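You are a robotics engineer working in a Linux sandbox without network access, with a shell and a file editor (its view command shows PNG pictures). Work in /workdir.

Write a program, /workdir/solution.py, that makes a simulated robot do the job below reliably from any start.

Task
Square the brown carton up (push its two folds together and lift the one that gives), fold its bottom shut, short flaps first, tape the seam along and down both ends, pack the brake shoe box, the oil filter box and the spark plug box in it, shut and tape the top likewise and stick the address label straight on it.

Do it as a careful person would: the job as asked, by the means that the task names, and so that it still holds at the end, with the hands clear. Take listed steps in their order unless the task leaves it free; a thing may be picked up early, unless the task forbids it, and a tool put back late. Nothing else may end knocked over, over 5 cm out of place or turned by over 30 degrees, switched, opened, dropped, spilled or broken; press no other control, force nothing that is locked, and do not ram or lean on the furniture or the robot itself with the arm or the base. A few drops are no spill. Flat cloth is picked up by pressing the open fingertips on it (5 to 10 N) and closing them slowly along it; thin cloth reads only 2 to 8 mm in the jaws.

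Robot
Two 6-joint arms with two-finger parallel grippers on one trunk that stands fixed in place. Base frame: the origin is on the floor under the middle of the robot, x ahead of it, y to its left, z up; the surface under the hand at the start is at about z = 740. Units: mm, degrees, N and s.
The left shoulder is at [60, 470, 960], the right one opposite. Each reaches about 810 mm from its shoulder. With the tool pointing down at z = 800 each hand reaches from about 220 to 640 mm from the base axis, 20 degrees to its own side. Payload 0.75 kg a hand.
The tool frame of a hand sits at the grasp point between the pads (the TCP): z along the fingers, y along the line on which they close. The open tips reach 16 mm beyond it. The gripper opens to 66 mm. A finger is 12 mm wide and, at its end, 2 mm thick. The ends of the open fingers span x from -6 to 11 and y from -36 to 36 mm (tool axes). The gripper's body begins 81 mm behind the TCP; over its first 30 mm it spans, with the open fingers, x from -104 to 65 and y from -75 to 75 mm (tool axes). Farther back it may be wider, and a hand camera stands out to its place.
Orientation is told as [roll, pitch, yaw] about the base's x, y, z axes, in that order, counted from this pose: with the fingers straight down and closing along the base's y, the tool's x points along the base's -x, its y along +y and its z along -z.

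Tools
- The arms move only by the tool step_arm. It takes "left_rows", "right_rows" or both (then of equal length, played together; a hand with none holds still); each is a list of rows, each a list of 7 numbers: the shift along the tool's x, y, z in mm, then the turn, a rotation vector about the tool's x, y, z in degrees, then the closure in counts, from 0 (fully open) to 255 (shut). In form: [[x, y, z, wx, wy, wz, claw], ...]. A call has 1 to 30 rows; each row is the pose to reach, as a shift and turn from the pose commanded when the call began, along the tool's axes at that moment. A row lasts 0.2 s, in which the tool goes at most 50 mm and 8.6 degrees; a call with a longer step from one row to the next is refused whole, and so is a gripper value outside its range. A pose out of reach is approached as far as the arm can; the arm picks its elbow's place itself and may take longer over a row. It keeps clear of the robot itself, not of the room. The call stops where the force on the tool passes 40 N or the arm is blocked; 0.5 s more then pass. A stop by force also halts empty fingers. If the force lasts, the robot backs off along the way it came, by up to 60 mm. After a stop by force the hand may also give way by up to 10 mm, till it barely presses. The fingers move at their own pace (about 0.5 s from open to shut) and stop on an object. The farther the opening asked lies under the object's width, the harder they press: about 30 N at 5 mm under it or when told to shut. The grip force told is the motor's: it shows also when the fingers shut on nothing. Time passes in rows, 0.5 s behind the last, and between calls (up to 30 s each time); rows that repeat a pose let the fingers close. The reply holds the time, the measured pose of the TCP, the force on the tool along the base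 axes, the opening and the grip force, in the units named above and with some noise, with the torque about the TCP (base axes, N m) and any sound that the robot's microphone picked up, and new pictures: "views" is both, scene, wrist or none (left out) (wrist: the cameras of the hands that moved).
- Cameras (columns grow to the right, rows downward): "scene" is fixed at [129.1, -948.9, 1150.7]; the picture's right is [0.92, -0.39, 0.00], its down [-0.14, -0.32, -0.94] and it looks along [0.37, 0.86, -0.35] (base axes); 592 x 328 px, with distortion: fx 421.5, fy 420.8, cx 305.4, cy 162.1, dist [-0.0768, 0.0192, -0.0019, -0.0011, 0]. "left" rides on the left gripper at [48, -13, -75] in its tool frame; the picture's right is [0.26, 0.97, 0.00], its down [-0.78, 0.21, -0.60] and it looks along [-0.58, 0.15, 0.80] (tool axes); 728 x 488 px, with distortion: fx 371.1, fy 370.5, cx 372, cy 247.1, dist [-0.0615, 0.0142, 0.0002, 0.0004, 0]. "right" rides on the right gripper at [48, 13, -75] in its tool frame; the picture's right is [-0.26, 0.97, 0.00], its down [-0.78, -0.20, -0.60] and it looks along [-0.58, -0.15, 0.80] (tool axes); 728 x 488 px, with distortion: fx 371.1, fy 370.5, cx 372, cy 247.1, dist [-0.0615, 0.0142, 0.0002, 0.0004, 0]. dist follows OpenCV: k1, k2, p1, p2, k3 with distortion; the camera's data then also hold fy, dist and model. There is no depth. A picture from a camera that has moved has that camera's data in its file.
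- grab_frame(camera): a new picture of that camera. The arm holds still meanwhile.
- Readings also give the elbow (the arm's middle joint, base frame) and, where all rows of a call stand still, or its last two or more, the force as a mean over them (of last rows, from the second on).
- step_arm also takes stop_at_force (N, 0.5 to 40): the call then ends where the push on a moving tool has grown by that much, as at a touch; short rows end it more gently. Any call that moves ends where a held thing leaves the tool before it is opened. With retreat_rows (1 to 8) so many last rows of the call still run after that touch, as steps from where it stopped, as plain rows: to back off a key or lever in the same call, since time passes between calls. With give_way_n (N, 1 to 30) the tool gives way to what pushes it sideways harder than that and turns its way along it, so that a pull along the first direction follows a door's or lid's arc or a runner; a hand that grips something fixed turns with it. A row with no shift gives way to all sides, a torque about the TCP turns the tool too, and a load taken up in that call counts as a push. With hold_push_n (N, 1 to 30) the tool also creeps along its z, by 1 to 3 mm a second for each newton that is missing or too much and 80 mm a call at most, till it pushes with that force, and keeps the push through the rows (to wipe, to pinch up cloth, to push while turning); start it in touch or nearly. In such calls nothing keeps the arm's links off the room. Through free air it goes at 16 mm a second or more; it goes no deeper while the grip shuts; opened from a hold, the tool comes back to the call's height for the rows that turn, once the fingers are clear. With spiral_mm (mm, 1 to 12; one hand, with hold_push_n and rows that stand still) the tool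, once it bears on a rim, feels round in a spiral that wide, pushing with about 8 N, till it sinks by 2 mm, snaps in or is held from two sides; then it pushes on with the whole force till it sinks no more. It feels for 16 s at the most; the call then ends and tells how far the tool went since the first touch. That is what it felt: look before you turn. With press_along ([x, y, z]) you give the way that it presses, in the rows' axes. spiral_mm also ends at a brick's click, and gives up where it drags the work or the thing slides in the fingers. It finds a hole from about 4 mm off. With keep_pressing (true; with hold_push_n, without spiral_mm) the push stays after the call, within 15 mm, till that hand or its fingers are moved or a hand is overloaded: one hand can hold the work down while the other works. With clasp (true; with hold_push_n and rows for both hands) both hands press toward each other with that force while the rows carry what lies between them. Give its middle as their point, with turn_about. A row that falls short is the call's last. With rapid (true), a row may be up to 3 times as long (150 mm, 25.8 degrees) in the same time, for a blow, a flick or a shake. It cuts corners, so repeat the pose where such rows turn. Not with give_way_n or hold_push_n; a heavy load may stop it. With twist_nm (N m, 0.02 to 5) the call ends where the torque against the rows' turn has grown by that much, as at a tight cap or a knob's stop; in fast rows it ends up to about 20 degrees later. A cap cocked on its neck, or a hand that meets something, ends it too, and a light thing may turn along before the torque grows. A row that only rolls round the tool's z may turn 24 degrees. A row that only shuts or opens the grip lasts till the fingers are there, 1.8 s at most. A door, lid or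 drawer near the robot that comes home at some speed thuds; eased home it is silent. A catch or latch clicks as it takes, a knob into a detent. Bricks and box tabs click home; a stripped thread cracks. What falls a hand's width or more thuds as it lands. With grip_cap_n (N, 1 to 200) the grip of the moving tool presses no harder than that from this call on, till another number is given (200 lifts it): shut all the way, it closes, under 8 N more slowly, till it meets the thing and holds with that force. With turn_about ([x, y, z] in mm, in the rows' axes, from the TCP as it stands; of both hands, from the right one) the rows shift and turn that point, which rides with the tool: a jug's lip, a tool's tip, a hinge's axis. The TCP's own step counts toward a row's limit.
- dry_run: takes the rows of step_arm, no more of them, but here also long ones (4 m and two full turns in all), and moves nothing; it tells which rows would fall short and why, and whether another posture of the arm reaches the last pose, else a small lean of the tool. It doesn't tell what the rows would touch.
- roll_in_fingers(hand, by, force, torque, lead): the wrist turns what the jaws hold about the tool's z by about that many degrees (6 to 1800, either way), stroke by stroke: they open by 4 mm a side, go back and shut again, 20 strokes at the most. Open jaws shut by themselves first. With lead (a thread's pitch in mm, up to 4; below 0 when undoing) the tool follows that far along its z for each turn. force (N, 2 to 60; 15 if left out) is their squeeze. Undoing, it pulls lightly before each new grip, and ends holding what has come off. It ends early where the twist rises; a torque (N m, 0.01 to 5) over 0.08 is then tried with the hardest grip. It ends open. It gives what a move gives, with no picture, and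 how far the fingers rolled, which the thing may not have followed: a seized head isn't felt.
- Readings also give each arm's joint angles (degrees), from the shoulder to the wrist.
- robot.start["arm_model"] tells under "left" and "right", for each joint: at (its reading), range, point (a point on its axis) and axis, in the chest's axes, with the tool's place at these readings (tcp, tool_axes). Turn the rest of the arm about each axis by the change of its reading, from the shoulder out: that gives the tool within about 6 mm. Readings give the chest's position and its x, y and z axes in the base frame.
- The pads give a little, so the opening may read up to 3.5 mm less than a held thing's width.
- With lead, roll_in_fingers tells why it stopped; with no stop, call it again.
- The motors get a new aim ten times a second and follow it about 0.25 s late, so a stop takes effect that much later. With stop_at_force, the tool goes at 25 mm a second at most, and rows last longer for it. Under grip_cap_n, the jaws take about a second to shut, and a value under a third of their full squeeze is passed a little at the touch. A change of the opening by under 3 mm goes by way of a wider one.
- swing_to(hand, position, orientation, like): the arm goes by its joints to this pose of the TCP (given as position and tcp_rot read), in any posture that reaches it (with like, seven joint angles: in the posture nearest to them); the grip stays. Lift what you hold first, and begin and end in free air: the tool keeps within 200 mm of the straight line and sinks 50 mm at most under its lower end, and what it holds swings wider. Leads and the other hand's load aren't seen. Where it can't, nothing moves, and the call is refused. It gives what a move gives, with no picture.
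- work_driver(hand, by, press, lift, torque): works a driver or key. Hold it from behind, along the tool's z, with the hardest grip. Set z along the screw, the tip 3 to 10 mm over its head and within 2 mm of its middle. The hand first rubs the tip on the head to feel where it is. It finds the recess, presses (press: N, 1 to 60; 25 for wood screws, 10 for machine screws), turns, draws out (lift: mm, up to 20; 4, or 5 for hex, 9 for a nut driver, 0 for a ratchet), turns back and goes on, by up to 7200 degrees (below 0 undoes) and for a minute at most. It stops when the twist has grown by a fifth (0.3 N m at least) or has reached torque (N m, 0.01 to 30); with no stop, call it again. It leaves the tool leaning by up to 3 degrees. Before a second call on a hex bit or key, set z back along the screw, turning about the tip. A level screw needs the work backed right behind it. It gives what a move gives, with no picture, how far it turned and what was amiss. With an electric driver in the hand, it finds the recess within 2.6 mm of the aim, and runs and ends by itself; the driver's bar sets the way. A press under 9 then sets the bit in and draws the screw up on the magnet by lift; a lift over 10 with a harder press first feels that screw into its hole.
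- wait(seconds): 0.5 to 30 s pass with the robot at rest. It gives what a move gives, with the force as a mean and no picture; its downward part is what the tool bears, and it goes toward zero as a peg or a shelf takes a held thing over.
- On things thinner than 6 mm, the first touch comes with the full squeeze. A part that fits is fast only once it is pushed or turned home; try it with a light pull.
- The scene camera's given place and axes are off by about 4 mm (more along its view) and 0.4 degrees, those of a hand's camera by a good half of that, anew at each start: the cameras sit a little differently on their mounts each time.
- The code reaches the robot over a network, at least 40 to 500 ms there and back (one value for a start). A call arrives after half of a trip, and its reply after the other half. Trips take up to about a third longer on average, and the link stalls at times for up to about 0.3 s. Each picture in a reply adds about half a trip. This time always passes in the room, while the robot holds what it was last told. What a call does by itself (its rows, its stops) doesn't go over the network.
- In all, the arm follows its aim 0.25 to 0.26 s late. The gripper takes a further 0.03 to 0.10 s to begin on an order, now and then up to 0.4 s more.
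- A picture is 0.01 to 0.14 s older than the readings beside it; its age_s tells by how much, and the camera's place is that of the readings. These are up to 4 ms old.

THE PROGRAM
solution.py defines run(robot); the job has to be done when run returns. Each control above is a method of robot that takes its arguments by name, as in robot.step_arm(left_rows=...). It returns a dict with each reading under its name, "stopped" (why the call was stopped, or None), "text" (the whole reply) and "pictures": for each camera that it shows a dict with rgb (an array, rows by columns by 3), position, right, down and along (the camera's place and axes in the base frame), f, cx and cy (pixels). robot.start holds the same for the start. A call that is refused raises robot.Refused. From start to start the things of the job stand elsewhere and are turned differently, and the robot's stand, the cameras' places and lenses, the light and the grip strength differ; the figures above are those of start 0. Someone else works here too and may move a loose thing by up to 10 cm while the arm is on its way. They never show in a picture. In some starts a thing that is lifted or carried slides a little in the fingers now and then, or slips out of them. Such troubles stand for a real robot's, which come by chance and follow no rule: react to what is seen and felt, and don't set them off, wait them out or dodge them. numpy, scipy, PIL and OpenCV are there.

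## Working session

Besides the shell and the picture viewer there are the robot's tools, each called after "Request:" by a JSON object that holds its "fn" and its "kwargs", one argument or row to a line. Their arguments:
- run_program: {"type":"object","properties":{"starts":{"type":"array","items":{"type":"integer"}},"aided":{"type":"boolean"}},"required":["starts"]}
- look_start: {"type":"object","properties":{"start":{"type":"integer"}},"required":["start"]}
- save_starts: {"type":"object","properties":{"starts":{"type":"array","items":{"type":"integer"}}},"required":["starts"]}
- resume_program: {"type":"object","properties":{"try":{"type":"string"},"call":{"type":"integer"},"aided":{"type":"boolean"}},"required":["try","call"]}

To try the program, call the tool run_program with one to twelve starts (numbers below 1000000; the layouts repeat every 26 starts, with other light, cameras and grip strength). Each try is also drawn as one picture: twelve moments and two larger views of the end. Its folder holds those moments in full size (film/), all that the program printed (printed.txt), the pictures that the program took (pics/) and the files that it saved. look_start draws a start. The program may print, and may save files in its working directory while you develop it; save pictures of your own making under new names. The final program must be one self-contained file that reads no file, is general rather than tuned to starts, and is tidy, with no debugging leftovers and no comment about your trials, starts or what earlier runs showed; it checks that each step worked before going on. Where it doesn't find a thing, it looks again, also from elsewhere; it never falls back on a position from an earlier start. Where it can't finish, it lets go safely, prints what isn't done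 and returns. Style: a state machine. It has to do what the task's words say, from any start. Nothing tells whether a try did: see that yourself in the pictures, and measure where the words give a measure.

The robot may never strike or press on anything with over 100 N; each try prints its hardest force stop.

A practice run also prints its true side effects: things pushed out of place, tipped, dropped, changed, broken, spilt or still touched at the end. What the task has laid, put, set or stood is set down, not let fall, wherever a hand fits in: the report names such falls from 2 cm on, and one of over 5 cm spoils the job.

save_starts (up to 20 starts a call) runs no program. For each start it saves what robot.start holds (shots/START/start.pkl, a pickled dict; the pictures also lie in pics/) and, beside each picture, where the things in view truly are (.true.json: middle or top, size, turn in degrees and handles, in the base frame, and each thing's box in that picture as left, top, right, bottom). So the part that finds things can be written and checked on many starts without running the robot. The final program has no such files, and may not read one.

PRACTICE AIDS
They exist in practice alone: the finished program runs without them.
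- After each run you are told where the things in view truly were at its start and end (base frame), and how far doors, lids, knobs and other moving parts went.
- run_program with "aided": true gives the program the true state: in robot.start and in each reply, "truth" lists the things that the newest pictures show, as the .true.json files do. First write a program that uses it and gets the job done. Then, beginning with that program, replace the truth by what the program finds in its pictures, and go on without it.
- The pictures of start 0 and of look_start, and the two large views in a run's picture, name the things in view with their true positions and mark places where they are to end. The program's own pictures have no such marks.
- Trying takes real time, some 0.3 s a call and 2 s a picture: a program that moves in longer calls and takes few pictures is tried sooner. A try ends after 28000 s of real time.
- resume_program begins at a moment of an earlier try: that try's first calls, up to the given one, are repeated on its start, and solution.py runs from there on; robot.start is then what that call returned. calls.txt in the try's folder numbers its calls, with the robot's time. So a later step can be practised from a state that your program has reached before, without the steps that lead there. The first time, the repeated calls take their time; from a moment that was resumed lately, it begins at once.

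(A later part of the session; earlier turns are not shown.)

```bash
cd /workdir/dev; ls -la
```

```text
total 196
drwxr-xr-x 2 agent agent  4096 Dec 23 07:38 .
drwxr-xr-x 9 agent agent  4096 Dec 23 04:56 ..
-rw-r--r-- 1 agent agent  5116 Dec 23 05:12 ba.py
-rw-r--r-- 1 agent agent   549 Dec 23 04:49 base.py
-rw-r--r-- 1 agent agent   303 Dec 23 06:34 ck.py
-rw-r--r-- 1 agent agent  5802 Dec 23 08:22 ck_state.py
-rw-r--r-- 1 agent agent  2441 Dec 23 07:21 dry.py
-rw-r--r-- 1 agent agent  1148 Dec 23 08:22 e_a.py
-rw-r--r-- 1 agent agent  1173 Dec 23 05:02 e_cal.py
-rw-r--r-- 1 agent agent  1988 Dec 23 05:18 e_gun.py
-rw-r--r-- 1 agent agent  1674 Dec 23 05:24 e_gun2.py
-rw-r--r-- 1 agent agent   675 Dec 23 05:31 e_hand.py
-rw-r--r-- 1 agent agent  1234 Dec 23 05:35 e_sq.py
-rw-r--r-- 1 agent agent  1670 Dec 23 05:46 e_sq2.py
-rw-r--r-- 1 agent agent    69 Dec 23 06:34 e_sq3.py
-rw-r--r-- 1 agent agent  1969 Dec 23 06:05 e_tape.py
-rw-r--r-- 1 agent agent  2128 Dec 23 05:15 fitcal.py
-rw-r--r-- 1 agent agent  1082 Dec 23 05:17 fitsag.py
-rw-r--r-- 1 agent agent  7254 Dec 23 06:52 geo.py
-rw-r--r-- 1 agent agent  4287 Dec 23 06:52 kin.py
-rw-r--r-- 1 agent agent  1851 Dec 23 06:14 lay.py
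-rwxr-xr-x 1 agent agent   134 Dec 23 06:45 mk.sh
-rw-r--r-- 1 agent agent   896 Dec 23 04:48 mont.py
-rw-r--r-- 1 agent agent 11357 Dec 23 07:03 mot.py
-rw-r--r-- 1 agent agent   534 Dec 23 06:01 nose.py
-rwxr-xr-x 1 agent agent   571 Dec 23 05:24 o.sh
-rw-r--r-- 1 agent agent  5001 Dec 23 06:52 pln.py
-rw-r--r-- 1 agent agent   896 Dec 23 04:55 sift_test.py
-rw-r--r-- 1 agent agent  1531 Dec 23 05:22 tools.py
-rw-r--r-- 1 agent agent  1781 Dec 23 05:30 vis.py
-rw-r--r-- 1 agent agent  6160 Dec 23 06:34 xb.py
-rw-r--r-- 1 agent agent  4174 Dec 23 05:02 xbot.py
-rw-r--r-- 1 agent agent  1955 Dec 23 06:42 xc.py
-rw-r--r-- 1 agent agent  6416 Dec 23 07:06 xf.py
-rw-r--r-- 1 agent agent  2156 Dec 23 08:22 xg.py
-rw-r--r-- 1 agent agent  2131 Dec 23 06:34 xs.py
-rw-r--r-- 1 agent agent   558 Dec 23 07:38 zoom.py
```

```bash
cd /workdir/dev; wc -l *.py; cat kin.py vis.py
```

```text
   91 ba.py
   10 base.py
    6 ck.py
    2 ck_state.py
   44 dry.py
   15 e_a.py
   24 e_cal.py
   26 e_gun.py
   32 e_gun2.py
   12 e_hand.py
   21 e_sq.py
   27 e_sq2.py
    3 e_sq3.py
   27 e_tape.py
   43 fitcal.py
   20 fitsag.py
  159 geo.py
  147 kin.py
   31 lay.py
   18 mont.py
  248 mot.py
   12 nose.py
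  103 pln.py
   16 sift_test.py
   27 tools.py
   38 vis.py
  109 xb.py
   75 xbot.py
   30 xc.py
   92 xf.py
   39 xg.py
   31 xs.py
    7 zoom.py
 1585 total
import itertools
import math
import numpy as np
import cv2
from scipy.spatial.transform import Rotation as Rot
from scipy.optimize import least_squares

HANDS = ('left', 'right')
TABLE = 740.0
EX, EY, EZ = np.eye(3)
DOWN = np.diag([-1.0, 1.0, -1.0])
SHOULDER = {'left': np.array([60.0, 470.0, 960.0]), 'right': np.array([60.0, -470.0, 960.0])}
SIGN = {'left': np.array([-1, 1, 1, -1, 1, -1.0]), 'right': np.ones(6)}
Q_LO = np.array([-175, -104, 2, -175, -105, -175.0])
Q_HI = np.array([175, 70, 178, 175, 126, 175.0])
UPPER, UPPER_BEND, FORE, WRIST = math.hypot(60, 300), math.degrees(math.atan2(60, 300)), 300.0, 199.7


def vec(*a):
    return np.array(a, float)


def unit(v):
    v = np.asarray(v, float)
    return v / np.linalg.norm(v)


def rx(d):
    c, s = math.cos(math.radians(d)), math.sin(math.radians(d))
    return np.array([[1, 0, 0], [0, c, -s], [0, s, c]])


def ry(d):
    c, s = math.cos(math.radians(d)), math.sin(math.radians(d))
    return np.array([[c, 0, s], [0, 1, 0], [-s, 0, c]])


def rz(d):
    c, s = math.cos(math.radians(d)), math.sin(math.radians(d))
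    return np.array([[c, -s, 0], [s, c, 0], [0, 0, 1]])


def expm(w):
    """Rotation matrix of a rotation vector in degrees."""
    return cv2.Rodrigues(np.radians(np.asarray(w, float)))[0]


def logm(R):
    return Rot.from_matrix(R).as_rotvec(degrees=True)


def from_rpy(r):
    return rz(r[2]) @ ry(r[1]) @ rx(r[0]) @ DOWN


def to_rpy(R):
    return Rot.from_matrix(R @ DOWN).as_euler('xyz', degrees=True)


def aim(z, y):
    """Tool axes with the fingers along z, closing as nearly along y as can be."""
    z = unit(z)
    y = unit(np.asarray(y, float) - z * np.dot(y, z))
    return np.column_stack([np.cross(y, z), y, z])


def pose(p, R=np.eye(3)):
    T = np.eye(4)
    T[:3, :3], T[:3, 3] = R, p
    return T


def inv(T):
    return pose(-T[:3, :3].T @ T[:3, 3], T[:3, :3].T)


def apply(T, P):
    return np.asarray(P, float) @ T[:3, :3].T + T[:3, 3]


def wrap(a, period=360.0):
    return (a + period / 2) % period - period / 2


def chain(hand, q):
    """Tool pose, and a point on and the direction of each joint axis."""
    R1 = rz(q[0])
    R2 = R1 @ ry(q[1])
    R3 = R2 @ ry(q[2])
    R4 = R3 @ rz(q[3])
    R5 = R4 @ ry(q[4])
    s = SHOULDER[hand]
    e = s + R2 @ vec(60, 0, 300)
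    w = e + FORE * R3[:, 2]
    T = pose(w + WRIST * R5[:, 2], R5 @ rz(q[5]))
    return T, np.array([s, s, e, w, w, w]), np.array([EZ, R1[:, 1], R1[:, 1], R3[:, 2], R4[:, 1], R5[:, 2]])


def fk(hand, q):
    return chain(hand, q)[0]


def ik(hand, T, near=None):
    """Joint angles for a tool pose (the wrist's posture nearest to `near`), or None beyond the arm's length."""
    w = T[:3, 3] - WRIST * T[:3, 2] - SHOULDER[hand]
    r, d = math.hypot(w[0], w[1]), np.linalg.norm(w)
    c = (d * d - UPPER ** 2 - FORE ** 2) / (2 * UPPER * FORE)
    if abs(c) > 1:
        return None
    bend = math.acos(c)
    q1 = math.degrees(math.atan2(w[1], w[0]))
    q2 = math.degrees(math.atan2(r, w[2]) - math.atan2(FORE * math.sin(bend), UPPER + FORE * c)) - UPPER_BEND
    q3 = math.degrees(bend) + UPPER_BEND
    M = (rz(q1) @ ry(q2 + q3)).T @ T[:3, :3]
    q5 = math.degrees(math.acos(min(1, max(-1, M[2, 2]))))
    q4 = math.degrees(math.atan2(M[1, 2], M[0, 2]))
    q6 = math.degrees(math.atan2(M[2, 1], -M[2, 0]))
    a, b = vec(q1, q2, q3, q4, q5, q6), vec(q1, q2, q3, wrap(q4 + 180), -q5, wrap(q6 + 180))
    if near is None:
        return a
    for q in (a, b):
        q[[3, 5]] = near[[3, 5]] + wrap(q[[3, 5]] - near[[3, 5]])
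    return a if np.abs(a - near).sum() <= np.abs(b - near).sum() else b


def slack(q):
    """Degrees left to the nearest joint stop or to the stretched elbow."""
    if q is None:
        return -99.0
    return float(min((q - Q_LO).min(), (Q_HI - q).min(), q[2] - 22))


def joints(hand, reading):
    return np.delete(np.array(reading[hand + '_joint angles'], float), 2) * SIGN[hand]


def read_pose(hand, reading):
    return pose(reading[hand + '_position'], from_rpy(reading[hand + '_tcp_rot']))


def blend(A, B, s):
    return pose(A[:3, 3] + s * (B[:3, 3] - A[:3, 3]), A[:3, :3] @ expm(s * logm(A[:3, :3].T @ B[:3, :3])))


def apart(A, B):
    return float(np.linalg.norm(A[:3, 3] - B[:3, 3])), float(np.linalg.norm(logm(A[:3, :3].T @ B[:3, :3])))


class View:
    """A picture with its lens and the camera's pose (columns: right, down, along)."""

    def __init__(self, pic):
        self.rgb = np.ascontiguousarray(pic['rgb'])
        self.h, self.w = self.rgb.shape[:2]
        self.K = np.array([[pic['f'], 0, pic['cx']], [0, pic.get('fy', pic['f']), pic['cy']], [0, 0, 1.0]])
        self.dist = np.array(pic.get('dist', np.zeros(5)), float)
        u, _, vt = np.linalg.svd(np.column_stack([pic['right'], pic['down'], pic['along']]))
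        self.T = pose(pic['position'], u @ vt)

    def project(self, P, T=None):
        T = self.T if T is None else T
        c = (np.asarray(P, float) - T[:3, 3]) @ T[:3, :3]
        z = np.maximum(c[..., 2], 1e-3)
        x, y = c[..., 0] / z, c[..., 1] / z
        r2 = np.minimum(x * x + y * y, 2.5)
        k1, k2, p1, p2, k3 = self.dist
        s = 1 + r2 * (k1 + r2 * (k2 + r2 * k3))
        xc, yc = np.clip(x, -2, 2), np.clip(y, -2, 2)
        u = x * s + 2 * p1 * xc * yc + p2 * (r2 + 2 * xc * xc)
        v = y * s + p1 * (r2 + 2 * yc * yc) + 2 * p2 * xc * yc
        return np.stack([self.K[0, 0] * u + self.K[0, 2], self.K[1, 1] * v + self.K[1, 2]], -1)

    def rays(self, px, T=None):
        T = self.T if T is None else T
        n = cv2.undistortPoints(np.asarray(px, float).reshape(-1, 1, 2), self.K, self.dist).reshape(-1, 2)
        return np.column_stack([n, np.ones(len(n))]) @ T[:3, :3].T

    def on_level(self, px, z, T=None):
        T = self.T if T is None else T
        d = self.rays(px, T)
        return T[:3, 3] + d * ((z - T[2, 3]) / np.minimum(d[:, 2], -1e-6))[:, None]

CAMERA = {'left': pose((48, -13, -75), aim((-0.58, 0.15, 0.80), (-0.78, 0.21, -0.60))),
          'right': pose((48, 13, -75), aim((-0.58, -0.15, 0.80), (-0.78, -0.20, -0.60)))}
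```

```bash
cd /workdir/dev; cat mot.py pln.py
```

```text
# Servo model, per joint: sag (degrees per N m of weight), friction at rest and its growth with the load.
SAG = vec(0, 0.154, 0.11, 0.6, 0.4, 0)
STICK = vec(0.24, 0.15, 0.10, 0.30, 0.12, 0.42)
STICK_LOAD = vec(0, 0.07, 0.085, 0.1, 0.06, 0.5)
FLEX = vec(0, 0.03, -0.2, 0, 0, 0)
GIVE = vec(0.78, 0.2, 0.17, 0.6, 0.4, 2.0)
OPEN, SHUT = 0, 255


def opening(width):
    return int(round(255 * (1 - width / 66)))


class Trouble(Exception):
    """A step did not work."""


class Arm:
    """One arm: turns true tool poses into commands, allowing for joint offsets, sag and friction."""

    def __init__(self, hand, reading):
        self.hand = hand
        self.offset = np.zeros(6)
        self.mount = np.eye(4)
        self.load = (0.0, np.zeros(3))
        self.way = np.zeros(6)
        self.bias = np.zeros(6)
        self.point = vec(3.5, 0, 15)
        self.grip = OPEN if reading[hand + '_gripper_width'] > 60 else SHUT
        self.take(reading)
        self.adopt()

    def take(self, reading):
        self.read = read_pose(self.hand, reading)
        q = ik(self.hand, self.read, joints(self.hand, reading))
        self.q_read = joints(self.hand, reading) if q is None else q
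        self.width = reading[self.hand + '_gripper_width']
        self.force = np.array(reading[self.hand + '_force'], float)

    def adopt(self):
        """Takes the pose that the arm is in as its goal."""
        self.sent, self.q, self.goal = self.read.copy(), self.true_joints(self.q_read), self.actual
        self.way, self.bias, self.press = np.zeros(6), np.zeros(6), np.zeros(3)

    def weight(self, q):
        T, P, A = chain(self.hand, q)
        tau = np.zeros(6)
        for mass, at, n in ((0.8, (P[1] + P[2]) / 2, 2), (0.75, (P[2] + P[3]) / 2, 3),
                            (1.0, apply(T, (0, 0, -120)), 6), (self.load[0], apply(T, self.load[1]), 6)):
            d = at - P[:n]
            tau[:n] += 0.00981 * mass * (A[:n, 1] * d[:, 0] - A[:n, 0] * d[:, 1])
        return tau

    def true_joints(self, q_read, offset=None):
        return q_read + (self.offset if offset is None else offset) + FLEX * self.weight(q_read)

    @property
    def actual(self):
        return fk(self.hand, self.true_joints(self.q_read))

    def command(self, q, way, press=None):
        tau = self.weight(q)
        aimed = q - self.offset - (FLEX + SAG) * tau + way * (STICK + STICK_LOAD * np.abs(tau)) + self.bias
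        if press is not None and press.any():
            T, P, A = chain(self.hand, q)
            aimed += GIVE * (A * np.cross(apply(T, self.point) - P, press)).sum(1) / 1000
        return np.clip(aimed, Q_LO + 0.1, Q_HI - 0.1)

    def reaches(self, poses, start=None, margin=1.5):
        """The last joint angles if the arm can pass through all poses in turn, else None."""
        q = self.q if start is None else start
        for T in poses:
            q = ik(self.hand, T, q)
            if q is None or slack(q - self.offset) < margin:
                return None
        return q


class Body:
    """Both arms and the cameras."""

    def __init__(self, robot):
        self.robot = robot
        self.last = robot.start
        self.arm = {h: Arm(h, robot.start) for h in HANDS}
        self.left, self.right = self.arm['left'], self.arm['right']
        self.scene_fix = np.eye(4)

    def note(self, reply):
        if 'left_position' in reply:
            self.last = reply
            for arm in self.arm.values():
                arm.take(reply)
        return reply

    def move(self, left=None, right=None, grips=None, press=None, speed=30.0, turn=6.0, hold=0, least=1, **options):
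        """Plays lists of true tool poses, the two hands in step; `press` holds the push to have at each or at the end."""
        plan = {h: np.reshape(p, (-1, 4, 4)) for h, p in (('left', left), ('right', right)) if p is not None}
        for h in {**(grips or {}), **(press or {})}:
            plan.setdefault(h, self.arm[h].goal[None])
            self.arm[h].grip = (grips or {}).get(h, self.arm[h].grip)
        count, keys = max(len(p) for p in plan.values()), {}
        for h, p in plan.items():
            arm = self.arm[h]
            push = np.reshape((press or {}).get(h, arm.press), (-1, 3))
            push = push if len(push) == count else np.linspace(arm.press, push[0], count + 1)[1:]
            keys[h] = [(arm.goal, arm.press)] + [(p[min(i, len(p) - 1)], push[i]) for i in range(count)]
        rows = {h: [] for h in plan}
        for i in range(count):
            gaps = [(*apart(k[i][0], k[i + 1][0]), np.linalg.norm(k[i + 1][1] - k[i][1])) for k in keys.values()]
            n = max(math.ceil(least / count), math.ceil((np.array(gaps) / (speed, turn, 2.0)).max() - 1e-6))
            for h, k in keys.items():
                (A, a), (B, b) = k[i], k[i + 1]
                rows[h] += [(blend(A, B, s), a + s * (b - a)) for s in np.arange(1, n + 1) / n]
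        steps = {}
        for h in plan:
            arm, steps[h] = self.arm[h], []
            q, way, turning = arm.q, arm.way.copy(), arm.q.copy()
            for T, push in rows[h] + rows[h][-1:] * hold:
                q = ik(h, T, q)
                if q is None or slack(q - arm.offset) < 0.5:
                    raise Trouble(f'the {h} arm does not reach {np.round(T[:3, 3])} {np.round(to_rpy(T[:3, :3]))} {q}')
                moved = np.abs(q - turning) > 0.06
                way = np.where(moved, np.sign(q - turning), way)
                turning = np.where(moved, q, turning)
                steps[h].append((T, q, way, push, fk(h, arm.command(q, way, push))))
        return self.send(steps, options)

    def send(self, steps, options):
        spread = {h: [] for h in steps}
        before = {h: self.arm[h].sent for h in steps}
        for row in zip(*steps.values()):
            gaps = np.array([apart(before[h], s[4]) for h, s in zip(steps, row)]) / (49.0, 8.4)
            n = max(1, math.ceil(gaps.max()))
            for h, s in zip(steps, row):
                spread[h] += [s[:4] + (blend(before[h], s[4], (k + 1) / n),) for k in range(n)]
                before[h] = s[4]
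        total = len(next(iter(spread.values())))
        size = math.ceil(total / math.ceil(total / 30))
        for first in range(0, total, size):
            rows = {}
            for h, s in spread.items():
                local = [inv(self.arm[h].sent) @ step[4] for step in s[first:first + size]]
                rows[h + '_rows'] = [[*map(float, D[:3, 3]), *map(float, logm(D[:3, :3])), self.arm[h].grip]
                                     for D in local]
            reply = self.note(self.robot.step_arm(**rows, **options))
            for h, s in spread.items():
                arm = self.arm[h]
                if reply['stopped']:
                    arm.adopt()
                else:
                    arm.goal, arm.q, arm.way, arm.press, arm.sent = s[first:first + size][-1]
            if reply['stopped']:
                return False
        return True

    def swing(self, hand, T, q=None):
        """Goes to a pose by the joints; this also ties the command to a known pose."""
        arm = self.arm[hand]
        if q is None:
            q = ik(hand, T, arm.q)
            if slack(q) < 2:
                q = ik(hand, T)
        if slack(q) < 1:
            raise Trouble(f'the {hand} arm does not reach {np.round(T[:3, 3])}')
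        arm.bias = np.zeros(6)
        way = np.where(np.abs(q - arm.q) > 0.06, np.sign(q - arm.q), arm.way)
        qc = arm.command(q, way)
        sent = fk(hand, qc)
        try:
            reply = self.note(self.robot.swing_to(
                hand=hand, position=[float(a) for a in sent[:3, 3]], orientation=[float(a) for a in to_rpy(sent[:3, :3])],
                like=[float(a) for a in np.insert(qc * SIGN[hand], 2, 0)]))
        except self.robot.Refused as why:
            raise Trouble(f'the {hand} arm cannot swing: {why}')
        if reply['stopped']:
            arm.adopt()
            return False
        arm.goal, arm.q, arm.way, arm.press, arm.sent = T.copy(), q, way, np.zeros(3), sent
        return True

    def room(self, hand, blocks, width=None, skip=0.0):
        """The obstacles for one arm: the given boxes and the other arm where it stands."""
        other = self.arm[HANDS[hand == 'left']]
        blocks = list(blocks) + hand_blocks(other.goal, other.width) + link_blocks(other.hand, other.q)
        return Room(hand, blocks, self.arm[hand].width if width is None else width, skip)

    def travel(self, hand, T, blocks, q=None, grip=None):
        """Goes through free air to a pose, round the obstacles."""
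        arm = self.arm[hand]
        if q is None:
            postures = [ik(hand, T, arm.q), ik(hand, T), ik(hand, T, vec(0, 0, 90, 0, -60, 0))]
            q = next((p for p in postures if p is not None and slack(p - arm.offset) > 2), None)
        if q is None:
            raise Trouble(f'the {hand} arm does not reach {np.round(T[:3, 3])}')
        width = arm.width if grip is None else max(arm.width, 66 * (1 - grip / 255))
        path = self.room(hand, blocks, width).way(arm.q, q, arm.offset)
        if path is None:
            raise Trouble(f'the {hand} arm finds no clear way')
        arm.bias, steps, before = np.zeros(6), [], arm.q
        arm.grip = arm.grip if grip is None else grip
        for p in path:
            n = 1 + int(np.max(np.abs(p - before) / (3.5, 3.5, 4.5, 6, 6, 7)))
            way = np.where(np.abs(p - before) > 0.06, np.sign(p - before), arm.way)
            for s in np.arange(1, n + 1) / n:
                at = before + s * (p - before)
                steps.append((fk(hand, at), at, way, np.zeros(3), fk(hand, arm.command(at, way))))
            before = p
        return self.send({hand: steps}, {})

    def settle(self, *hands, within=1.2):
        """Takes out what is left of the error in free air."""
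        for _ in range(3):
            steps = {}
            for h in hands:
                arm = self.arm[h]
                off, turned = apart(arm.actual, arm.goal)
                if off > within or turned > within * 0.7:
                    error = arm.q - arm.true_joints(arm.q_read)
                    big = np.abs(error) > 0.05
                    same = big & (np.sign(error) == arm.way)
                    arm.bias = arm.bias + np.where(same | (big & (np.abs(error) > 0.4)), error, 0)
                    way = np.where(big, np.sign(error), arm.way)
                    steps[h] = [(arm.goal, arm.q, way, arm.press, fk(h, arm.command(arm.q, way, arm.press)))]
            if not steps:
                return
            self.send(steps, {})

    def grasp(self, **grips):
        self.move(grips=grips, hold=2)

    def look(self, camera):
        return self.placed(camera, self.note(self.robot.grab_frame(camera=camera))['pictures'][camera])

    def placed(self, camera, picture):
        """The picture, with its camera where it truly is."""
        view = View(picture)
        view.camera, view.told = camera, view.T.copy()
        if camera == 'scene':
            view.T = view.told @ self.scene_fix
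        else:
            arm = self.arm[camera]
            view.q_read, view.local, view.width = arm.q_read.copy(), inv(arm.read) @ view.told, arm.width
            view.tool = arm.actual
            view.T = view.tool @ view.local @ arm.mount
        return view



def turns(axis, degrees):
    """Rotations about one axis by many angles."""
    return Rot.from_rotvec(np.outer(degrees, axis), degrees=True).as_matrix()


def poses_at(at, R, point):
    """Tool poses with the axes R that put the tool's `point` at `at`."""
    T = np.tile(np.eye(4), (len(R), 1, 1))
    T[:, :3, :3], T[:, :3, 3] = R, at - np.einsum('nij,nj->ni', R, np.broadcast_to(point, (len(R), 3)))
    return T


def all_axes():
    """Tool axes spread evenly over all that point level or down."""
    axes = []
    for tilt in range(0, 91, 10):
        for around in np.linspace(0, 360, 1 + int(32 * math.sin(math.radians(tilt))), endpoint=False):
            axes.append(rz(around) @ ry(tilt) @ rz(-around) @ DOWN @ turns(EZ, range(0, 360, 18)))
    return np.concatenate(axes)


AXES = all_axes()


def ik_all(hand, T):
    """Joint angles for many poses, in both postures of the wrist, with the index of each one's pose."""
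    w = T[:, :3, 3] - WRIST * T[:, :3, 2] - SHOULDER[hand]
    r = np.hypot(w[:, 0], w[:, 1])
    c = np.clip((r * r + w[:, 2] ** 2 - UPPER ** 2 - FORE ** 2) / (2 * UPPER * FORE), -1, 1)
    bend = np.arccos(c)
    q1 = np.degrees(np.arctan2(w[:, 1], w[:, 0]))
    q2 = np.degrees(np.arctan2(r, w[:, 2]) - np.arctan2(FORE * np.sin(bend), UPPER + FORE * c)) - UPPER_BEND
    q3 = np.degrees(bend) + UPPER_BEND
    M = (turns(EZ, q1) @ turns(EY, q2 + q3)).transpose(0, 2, 1) @ T[:, :3, :3]
    q5 = np.degrees(np.arccos(np.clip(M[:, 2, 2], -1, 1)))
    q4, q6 = np.degrees(np.arctan2(M[:, 1, 2], M[:, 0, 2])), np.degrees(np.arctan2(M[:, 2, 1], -M[:, 2, 0]))
    q = np.vstack([np.column_stack([q1, q2, q3, q4, q5, q6]),
                   np.column_stack([q1, q2, q3, wrap(q4 + 180), -q5, wrap(q6 + 180)])])
    return q, np.tile(np.arange(len(T)), 2)


class Key:
    """A moment of a move: the poses that would do, their costs, and what must stay clear then."""

    def __init__(self, poses, blocks, cost=0.0, width=0.0, touch=True):
        self.poses, self.blocks, self.width, self.touch = np.reshape(poses, (-1, 4, 4)), blocks, width, touch
        self.cost = np.zeros(len(self.poses)) + cost

    def options(self, hand, offset, most=200):
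        """Joint angles, poses and costs of the choices that are in reach and clear."""
        q, index = ik_all(hand, self.poses)
        room = np.minimum(np.minimum(q - offset - Q_LO, Q_HI - q + offset).min(1), q[:, 2] - 22)
        cost = self.cost[index] + (np.maximum(14 - room, 0) / 5) ** 2 + (np.maximum(22 - np.abs(q[:, 4]), 0) / 7) ** 2
        keep = np.flatnonzero(room > 3.5)
        keep = keep[np.argsort(cost[keep])][:4 * most]
        q, T, cost = q[keep], self.poses[index[keep]], cost[keep]
        if not len(q):
            return q, T, cost
        hand_shape = hand_balls(self.width, 12 if self.touch else 0)
        share = np.clip((15 - hand_shape[:, 2]) / 60, 0.1, 1) if self.touch else 1
        world = hand_shape[:, :3] @ T[:, :3, :3].transpose(0, 2, 1) + T[:, None, :3, 3]
        gap = ((distances(world, self.blocks + [ROBOT_STAND], 56) - hand_shape[:, 3]) / share).min(1)
        elbow = SHOULDER[hand] + turns(EZ, q[:, 0]) @ turns(EY, q[:, 1]) @ vec(60, 0, 300)
        wrist = T[:, :3, 3] - WRIST * T[:, :3, 2]
        forearm = elbow[:, None] + np.linspace(0.3, 1, 8)[:, None] * (wrist - elbow)[:, None]
        gap = np.minimum(gap, distances(forearm, self.blocks + [ROBOT_STAND], 60).min(1) - 38)
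        cost = cost + (np.maximum(20 - gap, 0) / 5) ** 2
        keep = np.flatnonzero(gap > 2)
        keep = keep[np.argsort(cost[keep])][:2 * most]
        return q[keep], T[keep], cost[keep]


def pointing(at, blocks, toward, spread=50.0, point=vec(3.5, 0, 14), **more):
    """The shut fingertips at a point, the hand pointing roughly `toward`."""
    off = np.degrees(np.arccos(np.clip(AXES[:, :, 2] @ unit(toward), -1, 1)))
    near = off < spread
    return Key(poses_at(at, AXES[near], point), blocks, 2 * (off[near] / spread) ** 2, **more)


def choose(arm, keys, start=None):
    """The cheapest smooth run through the keys: its cost, its poses and its first joint angles."""
    layers, total, before = [], None, None
    for key in keys:
        q, T, cost = key.options(arm.hand, arm.offset)
        if not len(q):
            return math.inf, [], None
        if before is None and start is None:
            total, came = cost + np.abs(q - arm.q) @ vec(0, 0, 0, 1, 1, 1) / 200, None
        else:
            if before is None:
                before, total = start[None], np.zeros(1)
            step = np.abs(q[:, None] - before[None])
            ways = total + (step[..., 3:] ** 2).sum(-1) / 400 + np.where(step.max(-1) > 60, np.inf, 0)
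            total, came = cost + ways.min(1), ways.argmin(1)
        layers.append((q, T, came))
        before = q
    k, poses = int(total.argmin()), []
    for q, T, came in layers[::-1]:
        poses.insert(0, T[k])
        first, k = q[k], None if came is None else came[k]
    return float(total.min()), poses, first
```

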